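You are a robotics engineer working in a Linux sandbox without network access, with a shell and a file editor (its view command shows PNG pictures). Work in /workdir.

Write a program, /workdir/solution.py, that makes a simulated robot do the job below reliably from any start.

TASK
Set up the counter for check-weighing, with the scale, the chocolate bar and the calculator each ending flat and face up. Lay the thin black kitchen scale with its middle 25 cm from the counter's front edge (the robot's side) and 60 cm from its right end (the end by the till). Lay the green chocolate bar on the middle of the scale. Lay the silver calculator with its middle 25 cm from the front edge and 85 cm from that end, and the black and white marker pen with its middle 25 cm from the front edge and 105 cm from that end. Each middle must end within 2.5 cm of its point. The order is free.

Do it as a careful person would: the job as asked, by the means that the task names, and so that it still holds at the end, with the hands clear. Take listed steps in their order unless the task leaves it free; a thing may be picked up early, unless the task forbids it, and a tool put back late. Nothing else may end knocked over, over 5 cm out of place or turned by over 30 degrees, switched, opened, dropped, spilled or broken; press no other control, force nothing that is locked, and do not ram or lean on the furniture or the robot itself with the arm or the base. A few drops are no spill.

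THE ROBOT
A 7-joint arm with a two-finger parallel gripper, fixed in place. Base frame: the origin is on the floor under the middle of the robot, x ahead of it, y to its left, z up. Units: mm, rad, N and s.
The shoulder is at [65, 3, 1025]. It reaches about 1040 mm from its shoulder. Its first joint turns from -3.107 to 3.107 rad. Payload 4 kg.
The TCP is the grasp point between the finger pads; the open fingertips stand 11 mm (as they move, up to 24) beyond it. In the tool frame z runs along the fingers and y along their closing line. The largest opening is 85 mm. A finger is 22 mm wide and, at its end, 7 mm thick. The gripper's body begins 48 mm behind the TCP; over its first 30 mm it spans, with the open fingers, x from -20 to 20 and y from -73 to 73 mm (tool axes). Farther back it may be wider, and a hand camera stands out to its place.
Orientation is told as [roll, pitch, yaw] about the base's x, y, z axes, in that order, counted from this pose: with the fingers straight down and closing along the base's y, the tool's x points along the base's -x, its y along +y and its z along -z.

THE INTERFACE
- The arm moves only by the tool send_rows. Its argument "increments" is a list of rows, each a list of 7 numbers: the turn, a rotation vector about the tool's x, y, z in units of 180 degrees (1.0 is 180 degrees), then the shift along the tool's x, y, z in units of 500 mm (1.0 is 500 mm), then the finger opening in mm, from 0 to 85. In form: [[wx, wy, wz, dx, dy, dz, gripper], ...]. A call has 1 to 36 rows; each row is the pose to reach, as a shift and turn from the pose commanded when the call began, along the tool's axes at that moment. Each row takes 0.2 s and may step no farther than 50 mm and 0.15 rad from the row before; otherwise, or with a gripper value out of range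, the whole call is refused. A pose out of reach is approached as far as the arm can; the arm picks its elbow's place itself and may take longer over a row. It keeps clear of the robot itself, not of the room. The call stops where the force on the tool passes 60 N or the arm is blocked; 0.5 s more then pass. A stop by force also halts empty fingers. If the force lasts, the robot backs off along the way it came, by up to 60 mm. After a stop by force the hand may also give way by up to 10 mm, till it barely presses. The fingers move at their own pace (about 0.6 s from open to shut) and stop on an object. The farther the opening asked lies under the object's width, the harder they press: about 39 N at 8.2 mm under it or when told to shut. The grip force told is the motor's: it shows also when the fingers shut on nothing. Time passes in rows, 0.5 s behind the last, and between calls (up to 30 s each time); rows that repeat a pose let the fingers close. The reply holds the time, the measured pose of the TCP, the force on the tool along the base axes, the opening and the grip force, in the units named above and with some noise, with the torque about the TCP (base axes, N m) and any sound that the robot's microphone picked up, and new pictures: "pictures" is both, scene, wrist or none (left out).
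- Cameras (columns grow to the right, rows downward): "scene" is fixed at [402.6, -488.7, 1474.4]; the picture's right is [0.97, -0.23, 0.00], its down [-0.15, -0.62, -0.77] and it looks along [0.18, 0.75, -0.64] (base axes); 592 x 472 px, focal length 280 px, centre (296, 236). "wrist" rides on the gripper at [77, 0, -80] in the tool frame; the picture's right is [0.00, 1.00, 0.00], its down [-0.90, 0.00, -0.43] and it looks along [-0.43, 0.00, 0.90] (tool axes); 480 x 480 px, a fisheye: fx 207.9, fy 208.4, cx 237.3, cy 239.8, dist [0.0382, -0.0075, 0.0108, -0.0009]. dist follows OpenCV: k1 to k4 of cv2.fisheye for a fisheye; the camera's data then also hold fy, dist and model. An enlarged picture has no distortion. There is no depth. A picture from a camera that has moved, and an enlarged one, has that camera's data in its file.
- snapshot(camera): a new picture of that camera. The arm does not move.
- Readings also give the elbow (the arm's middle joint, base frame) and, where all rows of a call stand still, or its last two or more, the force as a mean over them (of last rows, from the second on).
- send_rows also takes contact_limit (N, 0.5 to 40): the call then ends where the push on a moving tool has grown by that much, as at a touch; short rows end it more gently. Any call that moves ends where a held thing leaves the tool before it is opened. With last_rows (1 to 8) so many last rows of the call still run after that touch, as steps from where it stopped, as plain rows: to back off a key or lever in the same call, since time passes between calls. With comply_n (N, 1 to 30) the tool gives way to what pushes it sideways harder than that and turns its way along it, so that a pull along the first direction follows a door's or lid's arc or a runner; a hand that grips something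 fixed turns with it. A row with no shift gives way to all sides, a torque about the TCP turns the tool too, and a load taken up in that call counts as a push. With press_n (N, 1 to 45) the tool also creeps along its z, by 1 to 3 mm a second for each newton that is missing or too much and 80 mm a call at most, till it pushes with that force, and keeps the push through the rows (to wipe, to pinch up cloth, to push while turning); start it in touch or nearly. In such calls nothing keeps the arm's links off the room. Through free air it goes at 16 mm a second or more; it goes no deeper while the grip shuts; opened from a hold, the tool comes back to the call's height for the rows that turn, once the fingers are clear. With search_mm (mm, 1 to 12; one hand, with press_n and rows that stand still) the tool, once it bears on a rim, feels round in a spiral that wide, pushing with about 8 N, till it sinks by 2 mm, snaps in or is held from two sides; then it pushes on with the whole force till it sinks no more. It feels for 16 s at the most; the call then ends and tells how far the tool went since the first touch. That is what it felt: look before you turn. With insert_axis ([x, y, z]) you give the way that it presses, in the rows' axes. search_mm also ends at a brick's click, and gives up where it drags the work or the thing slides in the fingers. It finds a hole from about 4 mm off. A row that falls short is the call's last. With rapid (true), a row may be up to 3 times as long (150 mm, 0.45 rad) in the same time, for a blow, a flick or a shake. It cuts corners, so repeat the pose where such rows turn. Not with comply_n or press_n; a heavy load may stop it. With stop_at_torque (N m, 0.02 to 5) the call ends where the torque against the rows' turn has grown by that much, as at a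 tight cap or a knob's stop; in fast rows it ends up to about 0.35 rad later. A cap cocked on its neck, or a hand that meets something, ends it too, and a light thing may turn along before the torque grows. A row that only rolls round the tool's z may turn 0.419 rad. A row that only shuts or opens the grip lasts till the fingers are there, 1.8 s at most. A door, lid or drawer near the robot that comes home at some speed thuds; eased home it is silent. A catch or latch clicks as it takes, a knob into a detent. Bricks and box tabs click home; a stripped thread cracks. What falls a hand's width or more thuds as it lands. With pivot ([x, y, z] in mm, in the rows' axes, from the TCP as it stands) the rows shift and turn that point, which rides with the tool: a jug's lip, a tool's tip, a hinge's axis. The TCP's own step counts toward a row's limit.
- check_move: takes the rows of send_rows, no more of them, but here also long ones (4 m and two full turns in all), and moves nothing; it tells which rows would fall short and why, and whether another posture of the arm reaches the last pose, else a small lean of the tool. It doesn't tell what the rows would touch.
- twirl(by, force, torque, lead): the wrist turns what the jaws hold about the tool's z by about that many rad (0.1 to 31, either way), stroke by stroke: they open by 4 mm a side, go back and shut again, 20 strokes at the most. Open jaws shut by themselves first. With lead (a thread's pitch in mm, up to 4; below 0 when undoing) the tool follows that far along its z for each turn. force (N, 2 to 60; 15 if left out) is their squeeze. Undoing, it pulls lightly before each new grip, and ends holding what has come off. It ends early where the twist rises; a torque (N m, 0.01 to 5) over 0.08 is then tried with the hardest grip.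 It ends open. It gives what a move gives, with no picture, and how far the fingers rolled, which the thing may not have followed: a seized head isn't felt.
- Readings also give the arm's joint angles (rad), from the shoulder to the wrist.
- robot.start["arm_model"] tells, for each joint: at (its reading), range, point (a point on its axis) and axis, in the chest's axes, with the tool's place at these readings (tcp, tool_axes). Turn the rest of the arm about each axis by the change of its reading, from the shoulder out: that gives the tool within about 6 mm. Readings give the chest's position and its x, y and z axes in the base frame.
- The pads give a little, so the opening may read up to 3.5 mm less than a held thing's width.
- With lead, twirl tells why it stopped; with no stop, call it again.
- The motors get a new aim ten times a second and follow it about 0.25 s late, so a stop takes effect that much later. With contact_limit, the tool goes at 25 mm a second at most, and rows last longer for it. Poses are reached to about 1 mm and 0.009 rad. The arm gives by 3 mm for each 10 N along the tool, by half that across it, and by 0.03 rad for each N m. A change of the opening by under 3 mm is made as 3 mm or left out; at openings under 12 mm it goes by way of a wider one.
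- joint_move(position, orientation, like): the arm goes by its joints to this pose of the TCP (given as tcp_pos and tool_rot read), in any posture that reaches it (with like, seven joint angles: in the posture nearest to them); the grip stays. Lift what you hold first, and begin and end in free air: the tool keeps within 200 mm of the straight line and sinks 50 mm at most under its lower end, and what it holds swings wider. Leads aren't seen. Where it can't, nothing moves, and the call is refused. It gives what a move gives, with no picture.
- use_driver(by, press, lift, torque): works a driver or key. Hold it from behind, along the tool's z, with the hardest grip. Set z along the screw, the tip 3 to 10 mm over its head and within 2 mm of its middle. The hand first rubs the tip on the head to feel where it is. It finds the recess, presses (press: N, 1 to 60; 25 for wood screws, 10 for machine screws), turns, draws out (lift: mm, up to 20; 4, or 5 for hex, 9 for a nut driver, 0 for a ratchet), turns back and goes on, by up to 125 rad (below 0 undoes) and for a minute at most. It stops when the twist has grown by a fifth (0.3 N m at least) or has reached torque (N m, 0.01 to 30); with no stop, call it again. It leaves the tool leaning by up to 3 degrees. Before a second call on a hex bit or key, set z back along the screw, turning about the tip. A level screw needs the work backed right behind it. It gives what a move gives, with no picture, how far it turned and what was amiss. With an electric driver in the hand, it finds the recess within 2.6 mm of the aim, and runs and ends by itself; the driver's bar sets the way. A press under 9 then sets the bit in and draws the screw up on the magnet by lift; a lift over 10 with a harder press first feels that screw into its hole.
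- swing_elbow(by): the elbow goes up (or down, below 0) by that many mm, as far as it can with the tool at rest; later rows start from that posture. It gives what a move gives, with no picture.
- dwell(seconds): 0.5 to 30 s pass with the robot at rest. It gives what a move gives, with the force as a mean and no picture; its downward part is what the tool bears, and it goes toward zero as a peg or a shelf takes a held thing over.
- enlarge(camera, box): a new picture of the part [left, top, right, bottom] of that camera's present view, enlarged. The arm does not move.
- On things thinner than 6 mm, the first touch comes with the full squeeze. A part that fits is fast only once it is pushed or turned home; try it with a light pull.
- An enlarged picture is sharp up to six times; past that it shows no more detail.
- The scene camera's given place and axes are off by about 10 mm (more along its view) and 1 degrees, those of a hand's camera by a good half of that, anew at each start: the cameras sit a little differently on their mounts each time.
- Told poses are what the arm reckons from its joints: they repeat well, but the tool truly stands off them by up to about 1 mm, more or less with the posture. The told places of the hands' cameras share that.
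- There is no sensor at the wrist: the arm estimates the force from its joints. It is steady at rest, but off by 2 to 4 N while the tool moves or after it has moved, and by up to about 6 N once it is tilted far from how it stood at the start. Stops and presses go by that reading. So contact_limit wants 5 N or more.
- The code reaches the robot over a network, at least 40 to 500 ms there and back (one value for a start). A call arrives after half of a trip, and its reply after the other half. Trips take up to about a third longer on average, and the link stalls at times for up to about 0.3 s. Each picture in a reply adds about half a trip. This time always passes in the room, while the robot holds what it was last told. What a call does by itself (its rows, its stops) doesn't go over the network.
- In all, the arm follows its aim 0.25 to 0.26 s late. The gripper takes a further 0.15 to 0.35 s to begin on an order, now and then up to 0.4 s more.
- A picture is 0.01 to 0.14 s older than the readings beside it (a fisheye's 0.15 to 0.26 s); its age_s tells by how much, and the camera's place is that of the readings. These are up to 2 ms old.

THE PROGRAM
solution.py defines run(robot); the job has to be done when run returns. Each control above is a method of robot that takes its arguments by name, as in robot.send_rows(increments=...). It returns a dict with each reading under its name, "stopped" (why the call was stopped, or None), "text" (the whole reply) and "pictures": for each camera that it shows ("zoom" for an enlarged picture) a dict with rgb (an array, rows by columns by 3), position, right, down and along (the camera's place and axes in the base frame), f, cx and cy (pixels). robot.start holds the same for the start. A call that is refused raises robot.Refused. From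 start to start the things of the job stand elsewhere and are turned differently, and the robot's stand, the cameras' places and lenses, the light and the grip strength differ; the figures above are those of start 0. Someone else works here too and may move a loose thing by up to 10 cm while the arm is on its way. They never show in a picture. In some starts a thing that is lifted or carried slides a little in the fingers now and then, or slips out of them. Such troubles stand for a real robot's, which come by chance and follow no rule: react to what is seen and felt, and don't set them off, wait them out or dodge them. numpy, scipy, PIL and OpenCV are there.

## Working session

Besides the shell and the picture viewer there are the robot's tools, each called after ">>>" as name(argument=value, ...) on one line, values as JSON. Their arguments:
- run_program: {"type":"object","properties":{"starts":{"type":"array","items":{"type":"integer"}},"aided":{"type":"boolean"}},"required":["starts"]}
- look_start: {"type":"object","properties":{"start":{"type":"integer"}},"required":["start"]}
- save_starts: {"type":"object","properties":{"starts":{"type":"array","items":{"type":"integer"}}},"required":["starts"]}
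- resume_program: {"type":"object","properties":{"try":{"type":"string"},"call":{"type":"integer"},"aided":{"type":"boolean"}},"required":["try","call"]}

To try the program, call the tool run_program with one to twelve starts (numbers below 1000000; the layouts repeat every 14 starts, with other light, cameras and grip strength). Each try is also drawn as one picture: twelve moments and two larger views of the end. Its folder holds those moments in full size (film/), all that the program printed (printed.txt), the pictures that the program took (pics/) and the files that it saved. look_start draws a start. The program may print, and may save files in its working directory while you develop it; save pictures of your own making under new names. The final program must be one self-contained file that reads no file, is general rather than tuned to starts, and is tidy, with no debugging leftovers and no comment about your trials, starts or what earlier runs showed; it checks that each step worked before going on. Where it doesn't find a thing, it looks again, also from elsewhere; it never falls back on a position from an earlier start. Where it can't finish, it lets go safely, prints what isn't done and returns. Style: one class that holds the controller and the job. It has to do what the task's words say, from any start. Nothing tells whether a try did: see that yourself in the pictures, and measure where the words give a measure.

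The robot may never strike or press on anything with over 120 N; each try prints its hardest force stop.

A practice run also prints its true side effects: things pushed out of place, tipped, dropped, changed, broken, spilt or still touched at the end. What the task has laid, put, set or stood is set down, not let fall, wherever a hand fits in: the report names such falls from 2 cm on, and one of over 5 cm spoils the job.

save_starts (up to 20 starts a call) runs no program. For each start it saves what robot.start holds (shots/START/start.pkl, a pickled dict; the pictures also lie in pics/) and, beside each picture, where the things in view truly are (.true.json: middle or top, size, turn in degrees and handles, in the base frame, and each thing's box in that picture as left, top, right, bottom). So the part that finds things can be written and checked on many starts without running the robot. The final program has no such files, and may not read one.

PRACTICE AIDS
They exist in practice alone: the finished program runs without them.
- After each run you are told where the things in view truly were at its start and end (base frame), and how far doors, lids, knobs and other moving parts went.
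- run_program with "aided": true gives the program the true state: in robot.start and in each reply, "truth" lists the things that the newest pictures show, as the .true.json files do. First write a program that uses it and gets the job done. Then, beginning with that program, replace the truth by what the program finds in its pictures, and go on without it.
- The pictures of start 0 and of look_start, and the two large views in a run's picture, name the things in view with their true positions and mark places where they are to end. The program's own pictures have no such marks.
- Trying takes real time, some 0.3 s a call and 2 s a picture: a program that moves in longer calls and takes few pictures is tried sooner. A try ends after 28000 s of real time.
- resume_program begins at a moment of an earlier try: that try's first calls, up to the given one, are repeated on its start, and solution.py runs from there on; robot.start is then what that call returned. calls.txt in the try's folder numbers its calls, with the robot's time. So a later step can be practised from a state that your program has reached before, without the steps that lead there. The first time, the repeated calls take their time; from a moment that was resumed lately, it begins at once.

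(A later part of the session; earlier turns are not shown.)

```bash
        pose, support = self.fit(name, pose, view, base_height(name, pose, self.poses))
        if support < 0.6 or self.bare_share(name, pose, view) > 0.1:
            return False
        self.poses[name] = pose
        return True

    def bare_share(self, name, pose, view):
        """How much bare counter the picture shows where the thing's top should be."""
        half = np.maximum(THINGS[name].half - 7, 2)
        points = grid(-half, half + 1, 4) @ turn(pose[2]).T + pose[:2]
        points = at_height(points, base_height(name, pose, self.poses) + THINGS[name].rims[1][1])
        bare = self.sample(view, view.colours["counter"], points)
        bare = bare[np.isfinite(bare) & (np.linalg.norm(points - view.place, axis=2) < 1.6 * view.place[2])]
        return bare.mean() if len(bare) > 0.15 * points[..., 0].size else 0.0

    def displaced(self, view):
        return {name for name, pose in self.poses.items()
                if name not in self.lost and self.bare_share(name, pose, view) > 0.12}

    def landing_is_bare(self, view, hand):
        """Whether the picture shows bare counter where each finger is to come down."""
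        for side in (-1, 1):
            spot = grid((-9, 2), (10, 12), 3) + [0, hand[5] / 2]
            points = at_height(spot * [1, side], fingertip(hand[5])) @ attitude(*hand[3:5]).T + hand[:3]
            if "scale" in self.poses and outside("scale", self.poses["scale"], points).min() < 0:
                continue
            bare = self.sample(view, view.colours["counter"], at_height(points[..., :2], 0))
            bare = bare[np.isfinite(bare) & (points[..., 1] > 8)]
            if len(bare) > 8 and bare.mean() < 0.2:
                return False
        return True

    def map_clutter(self):
        self.occupied = np.ones((*grid(*WORK_AREA, VOXEL).shape[:2], 36), bool)
        self.occupied[:int(-WORK_AREA[0, 1] / VOXEL) + 3] = False
        self.carve(self.views)

    def carve(self, views):
        """Empties the voxels through which the views show the counter or a known thing."""
        for view in views:
            empty = (view.colours["counter"] > 0.5).astype(np.uint8)
            for name, pose in self.poses.items():
                top = base_height(name, pose, self.poses) + THINGS[name].height
                spread = np.concatenate([border(name, pose + [*(side * 7), 0], z)
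                                         for side in SIDES for z in (0, top)])
                cv2.fillConvexPoly(empty, cv2.convexHull(self.project(view, spread).astype(np.int32)), 1)
            empty = cv2.erode(empty, np.ones((3, 3), np.uint8)).astype(bool) & view.valid
            cells = np.argwhere(self.occupied)
            pixels = self.project(view, cells[:, [1, 0, 2]] * VOXEL + [*WORK_AREA[0], 0])
            columns, rows = np.clip(pixels.round().astype(int), 0, np.array(empty.shape[::-1]) - 1).T
            self.occupied[tuple(cells[empty[rows, columns]].T)] = False
        bridged = ndimage.maximum_filter1d(self.occupied, 3, axis=2, origin=1)
        standing = np.logical_and.accumulate(bridged & self.occupied[..., :1], axis=2)
        standing = ndimage.binary_opening(standing, np.ones((2, 2, 1)))
        self.clutter = VOXEL * (ndimage.distance_transform_edt(~standing)
                                - ndimage.distance_transform_edt(standing) + standing - 0.5)

E
cat > dev/tail.py <<'E'


def run(robot):
    CheckWeighingJob(robot).run()
E
python3 - <<'E'
v=open('/workdir/dev/vision.py').read()
v=v.replace('# ------------------------------------------------------------------','# ----------------------------------------------------------------')
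v=v.replace('''        for solid in hand_solids(view.opening):
            outline = self.project(view, wire_points(solid, 5) @ axes.T + tcp)''','''        for solid in hand_solids(view.opening, 5)[:6]:
            outline = self.project(view, solid @ axes.T + tcp)''')
v=v.replace('''        misfit = b - np.median(b[b[:, 1] >= np.median(b[:, 1])], axis=0)
        for _ in range(8):
            weight = 1 / (1 + ((misfit / [0.15, 0.04, 0.04]) ** 2).sum(axis=1, keepdims=True))
            field = np.linalg.lstsq(a * weight, b * weight, rcond=None)[0]
            misfit = b - a @ field
        bright, blue, green = (view.tones - terms @ field).transpose(2, 0, 1)
''','''        if self.counter_tone is None:
            self.counter_tone = np.median(b, axis=0)
        misfit = b = b - self.counter_tone
        for _ in range(8):
            weight = 1 / (1 + ((misfit / [0.2, 0.04, 0.04]) ** 2).sum(axis=1, keepdims=True)) ** 2
            field = np.linalg.solve((a * weight).T @ a + np.eye(6) * 0.5, (a * weight).T @ b)
            misfit = b - a @ field
        bright, blue, green = (view.tones - self.counter_tone - terms @ field).transpose(2, 0, 1)
''')
v=v.replace('''        view.colours = {name''','''        colours["thing"] = 1 - colours["counter"]
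        view.colours = {name''')
v=v.replace('def find_level(self, views):','def find_level(self):').replace('''for v in views]

        def agreement''','''for v in self.views]

        def agreement''').replace('zip(views, details)','zip(self.views, details)')
v=v.replace('def find_right_end(self, views):','def find_right_end(self):').replace('self.blueness(views, grid((foot + 300','self.blueness(self.views, grid((foot + 300')
v=v.replace('thing.rims[1, 1]','thing.rims[1][1]')
v=v.replace('''        for yaw in np.radians(np.arange(0, 180 * len(maps), 7.5)):''','''        lopsided = any(patch[1] for patch in thing.patches)
        for yaw in np.radians(np.arange(0, 360 if lopsided else 180, 7.5)):''')
v=v.replace('''                outside = (np.abs(offsets @ turn(yaw) - [x, y]) - half).max(axis=2)
                inner, ring = outside < 0, (outside > 2) & (outside < 14)''','''                beyond = (np.abs(offsets @ turn(yaw) - [x, y]) - half).max(axis=2)
                inner, ring = beyond < 0, (beyond > 2) & (beyond < 14)''')
v=v.replace("        return traces\n","")
open('/workdir/dev/vision.py','w').write(v)
c=open('/workdir/dev/core.py').read()
c=c.replace('''        self.reading = robot.start
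''','''        self.reading = robot.start
        self.opening = OPEN
''')
open('/workdir/dev/core.py','w').write(c+v.rstrip('\n')+'\n'+open('/workdir/dev/tail.py').read())
E
rm dev/tail.py; mkdir -p dev/old; mv dev/p?.py dev/v?.py dev/head.py dev/vision.py dev/off.py dev/old/
cat > dev/debug.py <<'E'


# ---- development wrapper
import pickle, time, traceback, builtins
np.set_printoptions(suppress=True, precision=2, linewidth=200)
NAMES={'kitchen scale':'scale','chocolate bar':'bar','marker pen':'pen','calculator':'calculator'}
class Tap:
    def __init__(s,robot,out):
        s.r=robot; s.start=robot.start; s.Refused=robot.Refused; s.log=[]; s.truth={}; s.out=out; s.job=None; s.note(robot.start)
    def note(s,r):
        for t in r.get('truth') or []:
            o=s.truth.get(t['name']); s.truth[t['name']]=t
            if o and t['name'] in NAMES and (np.linalg.norm(np.subtract(o['centre'],t['centre']))>3 or t.get('tilt')): s.out('      TRUE move',t['name'],s.job.true(NAMES[t['name']]),'z',t['centre'][2],'tilt',t.get('tilt'))
    def __getattr__(s,k):
        def f(**kw):
            try: r=getattr(s.r,k)(**kw)
            except s.Refused as e:
                s.log.append((k,kw,str(e))); s.out('      REFUSED',k,str(e)[:200]); raise
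            s.log.append((k,kw,{a:b for a,b in r.items()})); s.note(r)
            if r.get('stopped'): s.out(f'      #{len(s.log)} stopped:',r['stopped'],r.get('ft_force'))
            elif 'reach' in r.get('text','') or 'short' in r.get('text',''): s.out(f'      #{len(s.log)} text:',r['text'][:200].replace('\n',' '))
            return r
        return f
class Debug(CheckWeighingJob):
    def p(s,*a): builtins.print(*a,file=s.file,flush=True)
    def true(s,n):
        t=[t for k,t in s.robot.truth.items() if NAMES.get(k)==n]
        if t: return np.r_[s.to_counter(np.eye(3),np.array(t[0]['centre']))[1][:2],wrap(np.radians(t[0]['yaw'])-s.frame[3])]
    def err(s,n):
        t=s.true(n)
        if t is not None and n in s.poses: return np.r_[(s.poses[n]-t)[:2],np.degrees(wrap(s.poses[n][2]-t[2],np.pi))].round(1)
    def ferr(s):
        C=s.robot.truth.get('packing counter')
        if C:
            a=np.radians(C['yaw']); return np.r_[yaw_matrix(-a)@(s.frame[:3]-C['top'])-[765,-410,0],np.degrees(wrap(s.frame[3]-a))].round(1)
    def st(s): r=s.reading; return f"#{len(s.robot.log)} t={r['t']:.0f} hand={s.hand()} w={r['grip_width']} gf={r['gripper_force']} F={r['ft_force']} q={np.array(r['joint angles'])}"
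    def find_counter(s): r=super().find_counter(); s.p('counter',r,s.ferr(),s.st()); return r
    def find_things(s): super().find_things(); s.p('things',s.ferr(),{n:s.err(n) for n in s.poses})
    def calibrate(s): super().calibrate(); s.p('cal',s.ferr(),s.mount*[1,1,1,1e3,1e3,1e3],{n:s.err(n) for n in s.poses}); s.p('   ',s.poses,'shoulder',s.shoulder())
    def touch_counter(s): r=super().touch_counter(); s.p('touch',r,s.st()); return r
    def search(s,n,v): r=super().search(n,v); s.p('    search',n,round(float(r[0]),2),r[1]); return r
    def fit(s,n,p,v,b=0): r=super().fit(n,p,v,b); s.p('    fit',n,round(r[1],2),r[0],'bare',round(float(s.bare_share(n,r[0],v)),2),f'#{len(s.robot.log)}'); return r
    def locate(s,n): super().locate(n); s.p('  locate',n,s.poses.get(n),'err',s.err(n),'LOST' if n in s.lost else '')
    def displaced(s,v): r=super().displaced(v); s.p('    shares',{n:round(float(s.bare_share(n,p,v)),2) for n,p in s.poses.items()},'DOUBT' if r else '',f'#{len(s.robot.log)}'); return r
    def landing_is_bare(s,v,h):
        r=super().landing_is_bare(v,h)
        if not r: s.p('    LANDING not bare',f'#{len(s.robot.log)}')
        return r
    def plan(s,n,p):
        t=time.time(); r=super().plan(n,p); s.p('plan',n,f'{time.time()-t:.1f}s',[(x.name,x.side,x.target.round(1).tolist()) for x in r]); return r
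    def recentre(s): s.p('  recentre',s.st()); super().recentre()
    def lower(s,p): r=super().lower(p); s.p('    lower',r,(s.hand()-p)[:3],s.st()); return r
    def push(s,m): s.p('  push',m.path[0],'->',m.path[-1],round(m.cost,2)); r=super().push(m); s.p('    pushed',r if r else 'FAILED'); return r
    def carry(s,m,n): s.p('  carry',n,'err',s.err(n),m.path[0],'->',m.path[-1],round(m.cost,2)); r=super().carry(m,n); s.p('    carried',r if r else 'FAILED'); return r
    def set_fingers(s,w): super().set_fingers(w); s.p('    fingers',w,s.st())
def run(robot):
    f=open('dbg.txt','w'); tap=Tap(robot,lambda *a: builtins.print(*a,file=f,flush=True)); job=tap.job=Debug(tap); job.file=f; t=time.process_time()
    try: job.run()
    except Exception: job.p(traceback.format_exc()); print('CRASH')
    job.p('END',job.st(),f'cpu {time.process_time()-t:.0f}',{n:job.true(n) for n in THINGS})
    pickle.dump((robot.start,tap.log),open('log.pkl','wb'))
E
cat > dev/mk.sh <<'E'
#!/bin/sh
cd /workdir
if [ "$1" = final ]; then cp dev/core.py solution.py; else cat dev/core.py dev/debug.py > solution.py; fi
python3 -c "import solution" && rm -rf __pycache__
E
chmod +x dev/mk.sh; dev/mk.sh; wc -l dev/core.py
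```

```text
1098 dev/core.py
```

>>> run_program(starts=[0], aided=true)

```text
start 0: the program ran to its end; ended at 224 s after 112 calls; force stops 0; side effects: none; picture: runs/010_start0/film.png
truly, at the start (base frame, mm): kitchen scale middle [665.0, 360.0, 929.0], turned -45.0 degrees; packing counter top [576.0, 541.0, 920.0], turned -45.0 degrees; chocolate bar middle [622.0, 31.0, 926.0], turned -45.0 degrees; calculator middle [309.0, 421.0, 930.0], turned -45.0 degrees; marker pen middle [152.0, 605.0, 929.0], turned -45.0 degrees
truly, at the end (base frame, mm): kitchen scale middle [579.0, 309.0, 929.0], turned -45.0 degrees; packing counter top [576.0, 541.0, 920.0], turned -45.0 degrees; chocolate bar middle [579.0, 310.0, 944.0], turned -46.0 degrees; calculator middle [400.0, 489.0, 930.0], turned -43.0 degrees; marker pen middle [260.0, 627.0, 929.0], turned -45.0 degrees; kitchen scale tare button middle [557.0, 209.0, 939.0], slid to -0.0 (shut 0.0, open 2.0); stationery drawer middle [358.0, 337.0, 828.0], slid to 0.0 (shut 0.0, open 250.0)
truly, parts that move: stationery drawer slides from 0 (shut) to 250 (open) mm: 0 at the start, 0 to 0 on the way, 0 at the end; kitchen scale tare button slides from 0 (shut) to 2 (open) mm: -0 at the start, -0 to -0 on the way, -0 at the end; cleaning drawer slides from 0 (shut) to 250 (open) mm: 0 at the start, 0 to 0 on the way, 0 at the end; spares drawer slides from 0 (shut) to 250 (open) mm: 0 at the start, 0 to 0 on the way, 0 at the end; stapler arm turns from 0 (shut) to 9 (open) degrees: -0 at the start, -0 to -0 on the way, -0 at the end
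Not done: the scale wasn't found.
```

```bash
cd /workdir && cat runs/010_start0/dbg.txt | tail -80 && ls runs
```

```text
plan calculator 0.1s [('calculator', 0, [-849.7, 135.7, 0.0]), ('calculator', 1, [-850.0, 250.0, 0.0])]
    fit calculator 1.0 [-868.69  136.36   -0.  ] bare 0.03 #35
  locate calculator [-868.69  136.36   -0.  ] err [ 0.3 -0.5  0. ] 
plan calculator 0.0s [('calculator', 0, [-850.1, 136.3, -0.0]), ('calculator', 1, [-850.0, 250.0, -0.0])]
      TRUE move calculator [-914.3    98.71    0.02] z 930.0 tilt 0
    shares {'scale': 0.0, 'calculator': 0.43, 'pen': 0.0, 'bar': 0.0} DOUBT #37
    LANDING not bare #37
      TRUE move calculator [-929.17   85.3     0.02] z 930.0 tilt 0
    fit calculator 0.0 [-868.69  136.36   -0.  ] bare 0.72 #39
    search calculator 0.68 [-928.   84.    0.]
    fit calculator 1.0 [-929.34   85.38    0.02] bare 0.03 #41
  locate calculator [-929.34   85.38    0.02] err [-0.2  0.1  0.1] 
plan calculator 0.0s [('calculator', 0, [-847.2, 86.8, 0.0]), ('calculator', 1, [-850.0, 250.0, 0.0])]
    shares {'scale': 0.0, 'calculator': 0.12, 'pen': 0.0, 'bar': 0.0}  #43
  push [-1000.25    84.15    14.3      0.02     0.      85.  ] -> [-908.08   85.75   14.3     0.02    0.     85.  ] 0.0
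    lower True [ 0.15  0.06 -0.32] #45 t=99 hand=[-1000.1     84.21    13.98     0.02    -0.      85.  ] w=85.1 gf=0.0 F=[0.8, 1.0, -0.2] q=[ 1.31  0.53 -0.02  1.52  0.01  1.09 -2.09]
      TRUE move calculator [-847.14   88.      0.02] z 930.0 tilt 0
    pushed True
    fit calculator 1.0 [-846.89   87.68    0.02] bare 0.03 #49
  locate calculator [-846.89   87.68    0.02] err [ 0.3 -0.3  0.3] 
    shares {'scale': 0.0, 'calculator': 0.1, 'pen': 0.0, 'bar': 0.0}  #51
  push [-844.93   -5.71   22.92    1.59    0.     55.  ] -> [-848.55  166.6    22.92    1.59    0.     55.  ] 0.15
    lower True [-0.38 -0.48 -0.54] #53 t=116 hand=[-845.31   -6.19   22.38    1.59    0.     55.  ] w=55.1 gf=0.0 F=[0.6, -0.6, 1.3] q=[ 0.87  0.23 -0.24  1.97  0.07  0.95 -0.34]
      TRUE move calculator [-852.54  249.23    0.03] z 930.0 tilt 0
    pushed True
    fit calculator 1.0 [-852.52  249.14    0.03] bare 0.03 #57
  locate calculator [-852.52  249.14    0.03] err [ 0.  -0.1 -0.4] 
plan pen 0.0s [('pen', None, [-1050.0, 250.0, 0.0])]
    fit pen 1.0 [-1110.77   157.49    -0.  ] bare 0.0 #59
  locate pen [-1110.77   157.49    -0.  ] err [-0.7  1.2  0. ] 
plan pen 0.0s [('pen', None, [-1050.0, 250.0, 0.0])]
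    shares {'scale': 0.0, 'calculator': 0.0, 'pen': 0.0, 'bar': 0.0}  #61
    fit pen 1.0 [-1109.97   157.48    -0.  ] bare 0.0 #61
  carry pen err [ 0.1  1.2 -0.1] [-1109.97   157.48    27.44     3.14     0.      45.  ] -> [-1050.     250.      27.44     3.14     0.      12.  ] 0.41
    lower True [-0.46 -0.12 -0.26] #63 t=136 hand=[-1110.43   157.36    27.18     3.14    -0.      45.  ] w=45.2 gf=0.1 F=[0.1, 0.7, 2.1] q=[ 1.22  0.86 -0.5   0.94  0.38  1.42  0.73]
      TRUE move marker pen [-1110.08   156.3     -0.  ] z 929.0 tilt 3
    fingers 12 #64 t=138 hand=[-1110.43   157.36    27.08     3.14    -0.      12.  ] w=16.8 gf=15.2 F=[0.3, 0.7, 2.2] q=[ 1.22  0.86 -0.5   0.94  0.38  1.42  0.73]
      TRUE move marker pen [-1049.12   248.12    -0.  ] z 942.0 tilt 3
      TRUE move marker pen [-1049.83   248.83    -0.  ] z 929.0 tilt 3
      #66 stopped: stopped in row 8: the force on the tool changed by as much as was asked; the commanded pose now lies on the row's line, as far along as the tool got [0.0, 0.2, 2.0]
    fingers 45 #67 t=144 hand=[-1049.83   250.11    26.88     3.14     0.      45.  ] w=44.9 gf=0.1 F=[-0.1, 0.2, 1.4] q=[ 1.13  1.   -0.47  0.62  0.39  1.57  0.96]
    carried True
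    fit pen 1.0 [-1050.37   248.7      0.  ] bare 0.0 #70
  locate pen [-1050.37   248.7      0.  ] err [-1.2  0.6  0.3] 
plan bar 0.0s [('bar', None, [-598.1, 248.2, -0.0])]
    fit bar 1.0 [-371.76   80.44   -0.01] bare 0.0 #72
  locate bar [-371.76   80.44   -0.01] err [ 0.2 -1.1 -0.2] 
plan bar 0.0s [('bar', None, [-598.1, 248.2, -0.0])]
    shares {'scale': 0.0, 'calculator': 0.0, 'pen': 0.0, 'bar': 0.0}  #74
    fit bar 1.0 [-371.12   79.61   -0.  ] bare 0.0 #74
  carry bar err [ 0.9 -2.  -0.1] [-371.12   79.61   17.35   -0.      0.     85.  ] -> [-598.1   248.2    35.35   -0.01    0.     71.5 ] 0.13
    lower True [ 0.06  0.07 -0.77] #76 t=161 hand=[-371.06   79.68   16.58    0.     -0.     85.  ] w=84.8 gf=0.0 F=[0.4, 1.3, 3.0] q=[ 0.18  0.69  0.25  1.24 -0.17  1.24 -0.71]
      TRUE move chocolate bar [-371.98   80.17   -0.  ] z 927.0 tilt 1
    fingers 71.5 #77 t=162 hand=[-371.06   79.68   16.98    0.     -0.     71.5 ] w=75.6 gf=15.6 F=[0.5, 1.2, 3.0] q=[ 0.18  0.68  0.25  1.24 -0.17  1.24 -0.71]
      TRUE move chocolate bar [-599.4   248.83   -0.  ] z 960.0 tilt 2
      TRUE move chocolate bar [-599.4   248.83   -0.02] z 945.0 tilt 1
    fingers 85 #80 t=170 hand=[-598.27  247.83   32.38   -0.02   -0.01   85.  ] w=85.1 gf=0.0 F=[-0.6, 1.2, 0.1] q=[ 0.63  0.78  0.24  1.   -0.18  1.38 -1.23]
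    carried True
    fit bar 1.0 [-599.2   247.98   -0.02] bare 0.0 #83
  locate bar [-599.2   247.98   -0.02] err [ 0.2 -0.8 -0. ] 
    fit scale 0.53 [-598.33  248.14   -0.01] bare 0.0 #85
    search scale 0.62 [-600.  248.    0.]
    fit scale 0.53 [-597.87  247.92   -0.01] bare 0.0 #87
    search scale 0.62 [-596.  248.    0.]
    fit scale 0.5 [-599.04  247.91   -0.01] bare 0.0 #89
    search scale 0.64 [-600.  248.    0.]
    search scale 0.51 [-600.  248.    0.]
    fit scale 0.53 [-598.31  248.58   -0.01] bare 0.0 #97
    search scale 0.62 [-600.  248.    0.]
    search scale 0.51 [-600.  248.    0.]
    fit scale 0.55 [-597.53  247.59   -0.01] bare 0.0 #105
    search scale 0.63 [-596.  248.    0.]
  locate scale [-596.  248.    0.] err [ 2.7 -0.1  0.1] LOST
    fit calculator 1.0 [-852.14  249.01    0.02] bare 0.03 #107
  locate calculator [-852.14  249.01    0.02] err [ 0.4 -0.2 -0.5] 
    fit pen 1.0 [-1050.26   248.76     0.  ] bare 0.0 #109
  locate pen [-1050.26   248.76     0.  ] err [-1.1  0.6  0.2] 
  recentre #109 t=220 hand=[-1024.52   200.5    129.68     2.04     0.14    85.  ] w=85.1 gf=0.0 F=[0.5, -0.8, -0.2] q=[ 1.02  0.68 -0.55  0.97  0.36  1.43 -0.21]
    shares {'scale': 0.0, 'calculator': 0.03, 'pen': 0.0, 'bar': 0.0}  #112
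END #112 t=224 hand=[-747.18   72.85  270.38    1.57    0.12   85.  ] w=85.1 gf=0.1 F=[-0.6, 0.0, 0.9] q=[ 0.77  0.15 -0.01  1.24 -0.    1.63  0.01] cpu 10 {'scale': array([-598.69,  248.12,   -0.  ]), 'calculator': array([-852.54,  249.23,    0.03]), 'pen': array([-1049.12,   248.12,    -0.  ]), 'bar': array([-599.4 ,  248.83,   -0.02])}
002_start0
003_start0
004_start0
005_start10
006_start10
007_start14
007_start15
007_start16
007_start17
007_start18
007_start19
007_start20
008_start14
008_start18
009_start0
009_start1
009_start10
009_start11
009_start12
009_start13
009_start4
009_start5
009_start7
009_start8
009_start9
010_start0
```

```bash
cd /workdir && sed -n 1,420p dev/core.py
```

```text
"""Sets up the counter for check-weighing.

The scale and the calculator are too wide for the gripper and are slid with the fingertips; the
bar and the pen are picked up and set down. Everything is measured with the hand camera.

Geometry is in the counter's frame (mm): the origin is the top's front right corner, x runs to the
right along the front edge, y away from the robot and z up. A thing's pose is (x, y, yaw). A hand
pose is (x, y, z, heading, lean, opening): the heading is the way its camera side faces, and the
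fingers lean from straight down toward the heading.
"""
import functools
import heapq
import itertools
from types import SimpleNamespace as Record

import cv2
import numpy as np
from scipy import ndimage
from scipy.optimize import least_squares
from scipy.spatial.transform import Rotation

# A thing's patches are (colour, middle x, middle y, half x, half y) in its own axes; the first one
# gives the edges that are traced. "rims" holds, for its x ends and for its y sides, the height of
# its outline as seen from outside and from across it, and the edge's rounding. "slope" is the rise
# of its top along y. "grip" is the opening to approach it with, its width and the opening that
# holds it. The bar's goal is the middle of the scale.
THINGS = {
    "scale": Record(
        half=np.array([85, 110]), height=21, slope=0, corner=22, rims=[(14, 17, 1), (14, 17, 1)],
        patches=[("dark", 0, 0, 84.5, 109.3), ("thing", 0, 0, 85, 110)],
        grip=None, goal=(-600, 250)),
    "calculator": Record(
        half=np.array([50, 72.5]), height=20, slope=0.04, corner=12, rims=[(6, 14.5, 3)] * 2,
        patches=[("light", 0, 0, 50, 72.5), ("red", -32, 11, 9, 7)],
        grip=None, goal=(-850, 250)),
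    "pen": Record(
        half=np.array([67.5, 10]), height=18, slope=0, corner=5, rims=[(17, 17, 0), (9, 9, 9)],
        patches=[("light", -20.5, 0, 39.5, 8), ("dark", 43, 0, 24.5, 9)],
        grip=(45, 17, 12), goal=(-1050, 250)),
    "bar": Record(
        half=np.array([82.5, 38]), height=13, slope=0, corner=18, rims=[(5, 6, 0), (7, 9, 4)],
        patches=[("green", 0, 0, 82.5, 38)],
        grip=(85, 76, 71.5), goal=None),
}
PLATTER_HEIGHT = 18.0
TOLERANCE = 9.0  # a thing this near its goal is left alone
SIDES = np.array([[1.0, 0.0], [0.0, 1.0], [-1.0, 0.0], [0.0, -1.0]])

USUAL_COUNTER_HEIGHT = 900.0  # only to take the first pictures from
WORK_AREA = np.array([[-1460.0, -80.0], [0.0, 620.0]])
VOXEL = 8.0

OPEN, SHUT = 85.0, 4.0
WRIST_TO_TCP = 309.5
REACH = 715.0  # from the shoulder to the wrist, with some to spare
LEANS = np.arange(0, 1.05, 0.015)
TIP_CLEARANCE = 3.0  # of the fingertips over the surface they work on
HOVER = 40.0  # of the fingertips before they go down beside a thing
TRAVEL_HEIGHT = 110.0
LOOK_HEIGHT = 130.0
SURVEY_HEIGHT = 270.0
MARGIN = 5.0  # kept from everything that isn't to be touched


def wrap(angle, period=2 * np.pi):
    return (angle + period / 2) % period - period / 2


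def direction(angle):
    return np.stack([np.cos(angle), np.sin(angle)], axis=-1)


def turn(angle):
    return np.column_stack([direction(angle), direction(angle + np.pi / 2)])


def yaw_matrix(angle):
    return Rotation.from_euler("z", angle).as_matrix()


def attitude(heading, lean):
    """The tool's axes as columns."""
    angles = np.stack(np.broadcast_arrays(heading, -lean), axis=-1)
    return Rotation.from_euler("ZY", angles).as_matrix() * [1, -1, -1]


def at_height(xy, z):
    xy = np.asarray(xy, float)
    return np.concatenate([xy, np.broadcast_to(z, xy.shape[:-1])[..., None]], axis=-1)


def grid(low, high, step):
    return np.stack(np.meshgrid(*[np.arange(a, b, step) for a, b in zip(low, high)]), axis=-1)


def ramp(value, zero, one):
    return np.clip((value - zero) / (one - zero), 0, 1)


def raised(pose, height):
    return pose + np.array([0, 0, height, 0, 0, 0])


def polyline(stops, step):
    """Hand poses through the stops, without the first one, at most step (mm) apart."""
    poses = []
    for a, b in zip(stops, stops[1:]):
        count = max(np.linalg.norm((b - a)[:3]) / step, np.linalg.norm((b - a)[3:5]) / 0.12, 1)
        poses += [np.append(p[:5], b[5]) for p in np.linspace(a, b, int(np.ceil(count)) + 1)[1:]]
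    return np.array(poses)


def best_split(position, value):
    """How clearly (0 to 1) the value steps up along position, and where."""
    order = np.argsort(position)
    below = np.cumsum(value[order] - value.mean())[:-1]
    count = np.arange(1, len(value))
    score = -below / np.sqrt(count * count[::-1]) / (value.std() + 1e-6)
    return score.max(), position[order][score.argmax()]


def fingertip(opening):
    """How far the fingertips stand beyond the TCP."""
    return 24.5 - 13.2 * ((max(opening, 12) - 12) / 73) ** 2


def hand_solids(opening, count):
    """The pads, links, palm, camera and wrist as pairs of convex wire frames in tool axes."""
    tip, gap = fingertip(opening), opening / 2
    solids = [  # each a list of sections: z, x from, x to, y from, y to
        [(tip, -11, 11, gap, gap + 8), (tip - 38, -11, 11, gap, gap + 15)],
        [(tip - 38, -15, 15, gap, gap + 18), (-48, -20, 20, max(gap - 15, 0), min(gap + 42, 73)),
         (-85, -20, 20, 0, 70)],
        [(-56, -20, 20, 0, 40), (-100, -38, 38, 0, 45)],
        [(-70, 55, 100, 0, 25), (-125, 40, 110, 0, 25)],
        [(-120, -72, 50, 0, 48), (-190, -72, 50, 0, 48)],
    ]
    frames = []
    for sections, side in itertools.product(solids, (-1, 1)):
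        corners = [(x, side * y, z) for z, *spans in sections for x in spans[:2] for y in spans[2:]]
        frames.append(np.concatenate([np.linspace(a, b, count)
                                      for a, b in itertools.combinations(corners, 2)]))
    return frames


@functools.cache
def hand_points(opening):
    points = np.concatenate(hand_solids(opening, 5))
    return points[np.unique(np.round(points / 7), axis=0, return_index=True)[1]]


@functools.cache
def tcp_offsets(opening, rim, way):
    """For each lean at heading 0, the TCP's place from where the lowered pads meet a thing.

    They touch it below the height rim, with the part that leads along way, or all over if way is
    (0, 0).
    """
    pads = np.concatenate(hand_solids(opening, 50)[:2]) @ attitude(0, LEANS).transpose(0, 2, 1)
    z = TIP_CLEARANCE - pads[..., 2].min(axis=1)
    lead = np.where(pads[..., 2] + z[:, None] < rim, pads[..., :2] @ way, -np.inf)
    touching = (lead > lead.max(axis=1, keepdims=True) - 1)[..., None]
    return at_height(-(pads[..., :2] * touching).sum(axis=1) / touching.sum(axis=1), z)


def border(name, pose, z):
    """Points all round a thing's footprint."""
    half = THINGS[name].half
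    corners = half * np.array([[1, 1], [-1, 1], [-1, -1], [1, -1], [1, 1]])
    points = np.linspace(corners[:-1], corners[1:], 16).reshape(-1, 2)
    return at_height(points @ turn(pose[2]).T + pose[:2], z)


def outside(name, pose, points):
    """How far the points lie outside a thing's footprint."""
    return (np.abs((points[..., :2] - pose[:2]) @ turn(pose[2])) - THINGS[name].half).max(axis=-1)


def base_height(name, pose, poses):
    """The height of what the thing lies on."""
    on_scale = THINGS[name].grip and "scale" in poses and outside("scale", poses["scale"], pose) < 0
    return PLATTER_HEIGHT if on_scale else 0.0


def differ(a, b):
    return np.linalg.norm((a - b)[:2]) > 8 or abs(wrap(a[2] - b[2], np.pi)) > 0.12


class CheckWeighingJob:
    """Finds the counter and the things, then moves them one checked step at a time."""

    def __init__(self, robot):
        self.robot = robot
        self.reading = robot.start
        self.opening = OPEN
        joints = robot.start["arm_model"]["point"]
        self.shoulder_in_base = np.add(robot.start["chest position"], [*joints[0][:2], joints[1][2]])
        self.frame = np.array([0, 0, USUAL_COUNTER_HEIGHT, 0])  # the counter's origin and yaw
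        self.mount = np.zeros(6)  # the camera's shift and turn from where it is told to be
        self.hand_margin = 22  # pixels round the gripper's outline that aren't trusted
        self.counter_tone = None
        self.views = []
        self.poses = {}
        self.lost = set()
        self.occupied = None  # the voxels that no picture has shown to be empty
        self.clutter = None  # each voxel's distance from whatever else stands on the counter
        self.mishaps = []  # where the fingers began a step that went wrong

    # ---------------------------------------------------------------- the job

    def run(self):
        try:
            if self.find_counter():
                self.find_things()
                self.calibrate()
                self.arrange()
        except self.robot.Refused as refusal:
            print("A move was refused:", refusal)
            self.withdraw()
        for name in THINGS:
            if name not in self.poses or name in self.lost:
                print(f"Not done: the {name} wasn't found.")
            elif self.distance_left(name, self.poses) > 2 * TOLERANCE:
                print(f"Not done: the {name} isn't in its place.")

    def arrange(self):
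        """Works until a fresh look shows everything in place, or nothing more can be done."""
        checked = set()
        for _ in range(40):
            name, steps = self.next_plan()
            if steps and name in checked:
                checked = self.carry_out(steps)
                continue
            unchecked = [name] if steps else [n for n in THINGS if n not in checked]
            if not unchecked:
                self.recentre()
                unchecked = self.displaced(self.look())
                if not unchecked:
                    return
            for name in unchecked:
                self.locate(name)
                checked.add(name)
        self.recentre()

    def carry_out(self, steps):
        """Takes the steps while they turn out as planned; gives the things last looked at."""
        for step in steps:
            motion = self.approach(step)
            if motion is None:
                break
            before = self.poses[step.name]
            smooth = self.push(motion) if step.side is not None else self.carry(motion, step.name)
            self.poses = self.outcome(step, self.poses)
            self.locate(step.name)
            if not smooth and not differ(before, self.poses[step.name]):
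                self.mishaps.append(motion.path[0, :2])
            if differ(step.target, self.poses[step.name]):
                break
        return {step.name}

    def approach(self, step):
        """Hovers over the step's start; gives its motion if all still lies as it was planned for."""
        dismissed = set()
        while motion := self.motion(step, self.poses)[0]:
            if not self.travel(raised(motion.path[0], HOVER)):
                self.mishaps.append(motion.path[0, :2])
                return None
            view = self.look()
            doubted = self.displaced(view)
            if not self.landing_is_bare(view, motion.path[0]):
                doubted.add(step.name)
            if doubted <= dismissed:
                if step.side is None and self.refine(step.name, self.poses[step.name], view):
                    return self.motion(step, self.poses)[0]
                return motion
            before = dict(self.poses)
            for name in doubted - dismissed:
                self.locate(name)
            if self.lost or any(differ(before[name], self.poses[name]) for name in before):
                return None
            dismissed |= doubted
        return None

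    def lower(self, pose):
        """Brings the fingers down to the pose unless they meet something on the way."""
        self.travel(raised(pose, HOVER))
        self.follow(polyline([self.hand(), pose], 4), contact_limit=6)
        return abs(self.hand()[2] - pose[2]) < 3 and self.is_at(pose)

    def push(self, motion):
        smooth = self.lower(motion.path[0])
        stops = [self.hand()]
        if smooth:
            smooth = self.follow(motion.path[1:], contact_limit=25)
            away = motion.path[0, :2] - motion.path[1, :2]
            stops = [self.hand(), self.hand() + [*(5 * away / np.linalg.norm(away)), 2, 0, 0, 0]]
        self.follow(polyline([*stops, raised(stops[-1], HOVER)], 15))
        return smooth

    def carry(self, motion, name):
        wide, width, tight = THINGS[name].grip
        smooth = self.lower(motion.path[0])
        if smooth:
            self.set_fingers(tight)
            smooth = abs(self.reading["grip_width"] - width) < 4 and self.reading["gripper_force"] > 3
        if smooth:
            smooth = self.follow(motion.path[1:-1])
            below = motion.path[-1] if smooth else np.r_[self.hand()[:2], motion.path[0, 2], self.hand()[3:]]
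            if self.reading["gripper_force"] > 3:
                self.follow(polyline([self.hand(), raised(below, -3)], 2), contact_limit=6)
        self.set_fingers(wide)
        self.follow(polyline([self.hand(), raised(self.hand(), HOVER)], 15))
        return smooth

    def withdraw(self):
        """Sets down whatever the fingers hold and lifts them clear."""
        if self.reading["gripper_force"] > 3:
            self.follow(polyline([self.hand(), raised(self.hand(), -50)], 2), contact_limit=6)
            self.set_fingers(min(self.reading["grip_width"] + 25, OPEN))
        self.follow(polyline([self.hand(), raised(self.hand(), 80)], 20))

    # ---------------------------------------------------------------- moving the arm

    def hand_in_base(self):
        axes = Rotation.from_euler("xyz", self.reading["tool_rot"]).as_matrix() * [-1, 1, -1]
        return axes, np.array(self.reading["tcp_pos"])

    def to_counter(self, axes, point):
        back = yaw_matrix(-self.frame[3])
        return back @ axes, back @ (point - self.frame[:3])

    def shoulder(self):
        return self.to_counter(np.eye(3), self.shoulder_in_base)[1]

    def azimuth(self, point):
        offset = np.asarray(point)[..., :2] - self.shoulder()[:2]
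        return np.pi / 2 - np.arctan2(offset[..., 0], offset[..., 1])

    def hand(self):
        """The hand's pose, its heading counted the way the wrist is wound."""
        axes, tcp = self.to_counter(*self.hand_in_base())
        wound = self.azimuth(tcp) + self.reading["joint angles"][6]
        heading = wound + wrap(np.arctan2(axes[0, 1], -axes[1, 1]) - wound)
        return np.array([*tcp, heading, np.arctan2(axes[2, 0], -axes[2, 2]), self.opening])

    def is_at(self, pose):
        error = self.hand() - pose
        return np.linalg.norm(error[:3]) < 8 and np.abs(wrap(error[3:5])).max() < 0.08

    def wrist_offset(self, poses):
        """From the shoulder to the wrist."""
        heading, lean = poses[..., 3], poses[..., 4]
        fingers = at_height(direction(heading) * np.sin(lean)[..., None], -np.cos(lean))
        return poses[..., :3] - WRIST_TO_TCP * fingers - self.shoulder()

    def within_reach(self, pose):
        """The pose, drawn toward the robot as far as it takes to reach it."""
        wrist = self.wrist_offset(pose)
        allowed = np.sqrt((REACH + 14) ** 2 - wrist[2] ** 2)
        excess = max(1 - allowed / np.linalg.norm(wrist[:2]), 0)
        return pose - np.r_[wrist[:2] * excess, 0, 0, 0, 0]

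    def follow(self, path, **options):
        """Sends the hand through the poses; tells whether it got to the last."""
        for start in range(0, len(path), 36):
            axes, tcp = self.to_counter(*self.hand_in_base())
            rows = [[*(Rotation.from_matrix(axes.T @ attitude(*pose[3:5])).as_rotvec() / np.pi),
                     *((pose[:3] - tcp) @ axes / 500), pose[5]] for pose in path[start:start + 36]]
            self.reading = self.robot.send_rows(increments=np.array(rows).tolist(), **options)
            self.opening = rows[-1][6]
            if self.reading["stopped"]:
                return False
        return self.is_at(path[-1])

    def set_fingers(self, opening):
        self.reading = self.robot.send_rows(increments=[[0, 0, 0, 0, 0, 0, float(opening)]])
        self.opening = opening

    def glide(self, pose):
        """Moves to the pose, over the top of the low things unless it is very near."""
        stops = [self.hand(), pose]
        if np.linalg.norm((stops[0] - pose)[:4] * [1, 1, 1, 50]) > 15:
            stops[1:1] = [raised(stop, max(TRAVEL_HEIGHT - stop[2], 0)) for stop in stops]
        return self.follow([self.within_reach(p) for p in polyline(stops, 35)])

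    def travel(self, pose):
        """Takes the empty hand to the pose, by way of the middle if the arm has wound itself up."""
        if abs(self.reading["joint angles"][2]) < 0.9 and self.glide(pose):
            return True
        self.recentre()
        return self.glide(pose)

    def recentre(self):
        """Goes to a pose high over the front edge, straight ahead, with the elbow up."""
        pose = np.array([*(self.shoulder()[:2] + [0, 410]), SURVEY_HEIGHT, np.pi / 2, 0.12, OPEN])
        here = self.hand()
        if here[2] < 170:
            self.follow([self.within_reach(p) for p in polyline([here, raised(here, 170 - here[2])], 35)])
        forward = yaw_matrix(self.frame[3])
        angles = Rotation.from_matrix(forward @ attitude(*pose[3:5]) * [-1, 1, -1]).as_euler("xyz")
        for _ in range(2):
            try:
                self.reading = self.robot.joint_move(
                    position=(forward @ pose[:3] + self.frame[:3]).tolist(),
                    orientation=angles.tolist(),
                    like=[float(wrap(self.frame[3] + np.pi / 2)), 0.1, 0, 1.3, 0, 1.5, 0])
                break
            except self.robot.Refused:
                here = self.hand()
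                heading = here[3] - self.azimuth(here) + np.pi / 2
                self.glide(np.array([*pose[:3], heading, *pose[4:]]))
        if self.opening != OPEN or not self.is_at(pose):
            self.glide(pose)

    # ---------------------------------------------------------------- planning

    @staticmethod
    def goal(name, poses):
        return np.array(THINGS[name].goal or poses.get("scale", THINGS["scale"].goal)[:2])
```

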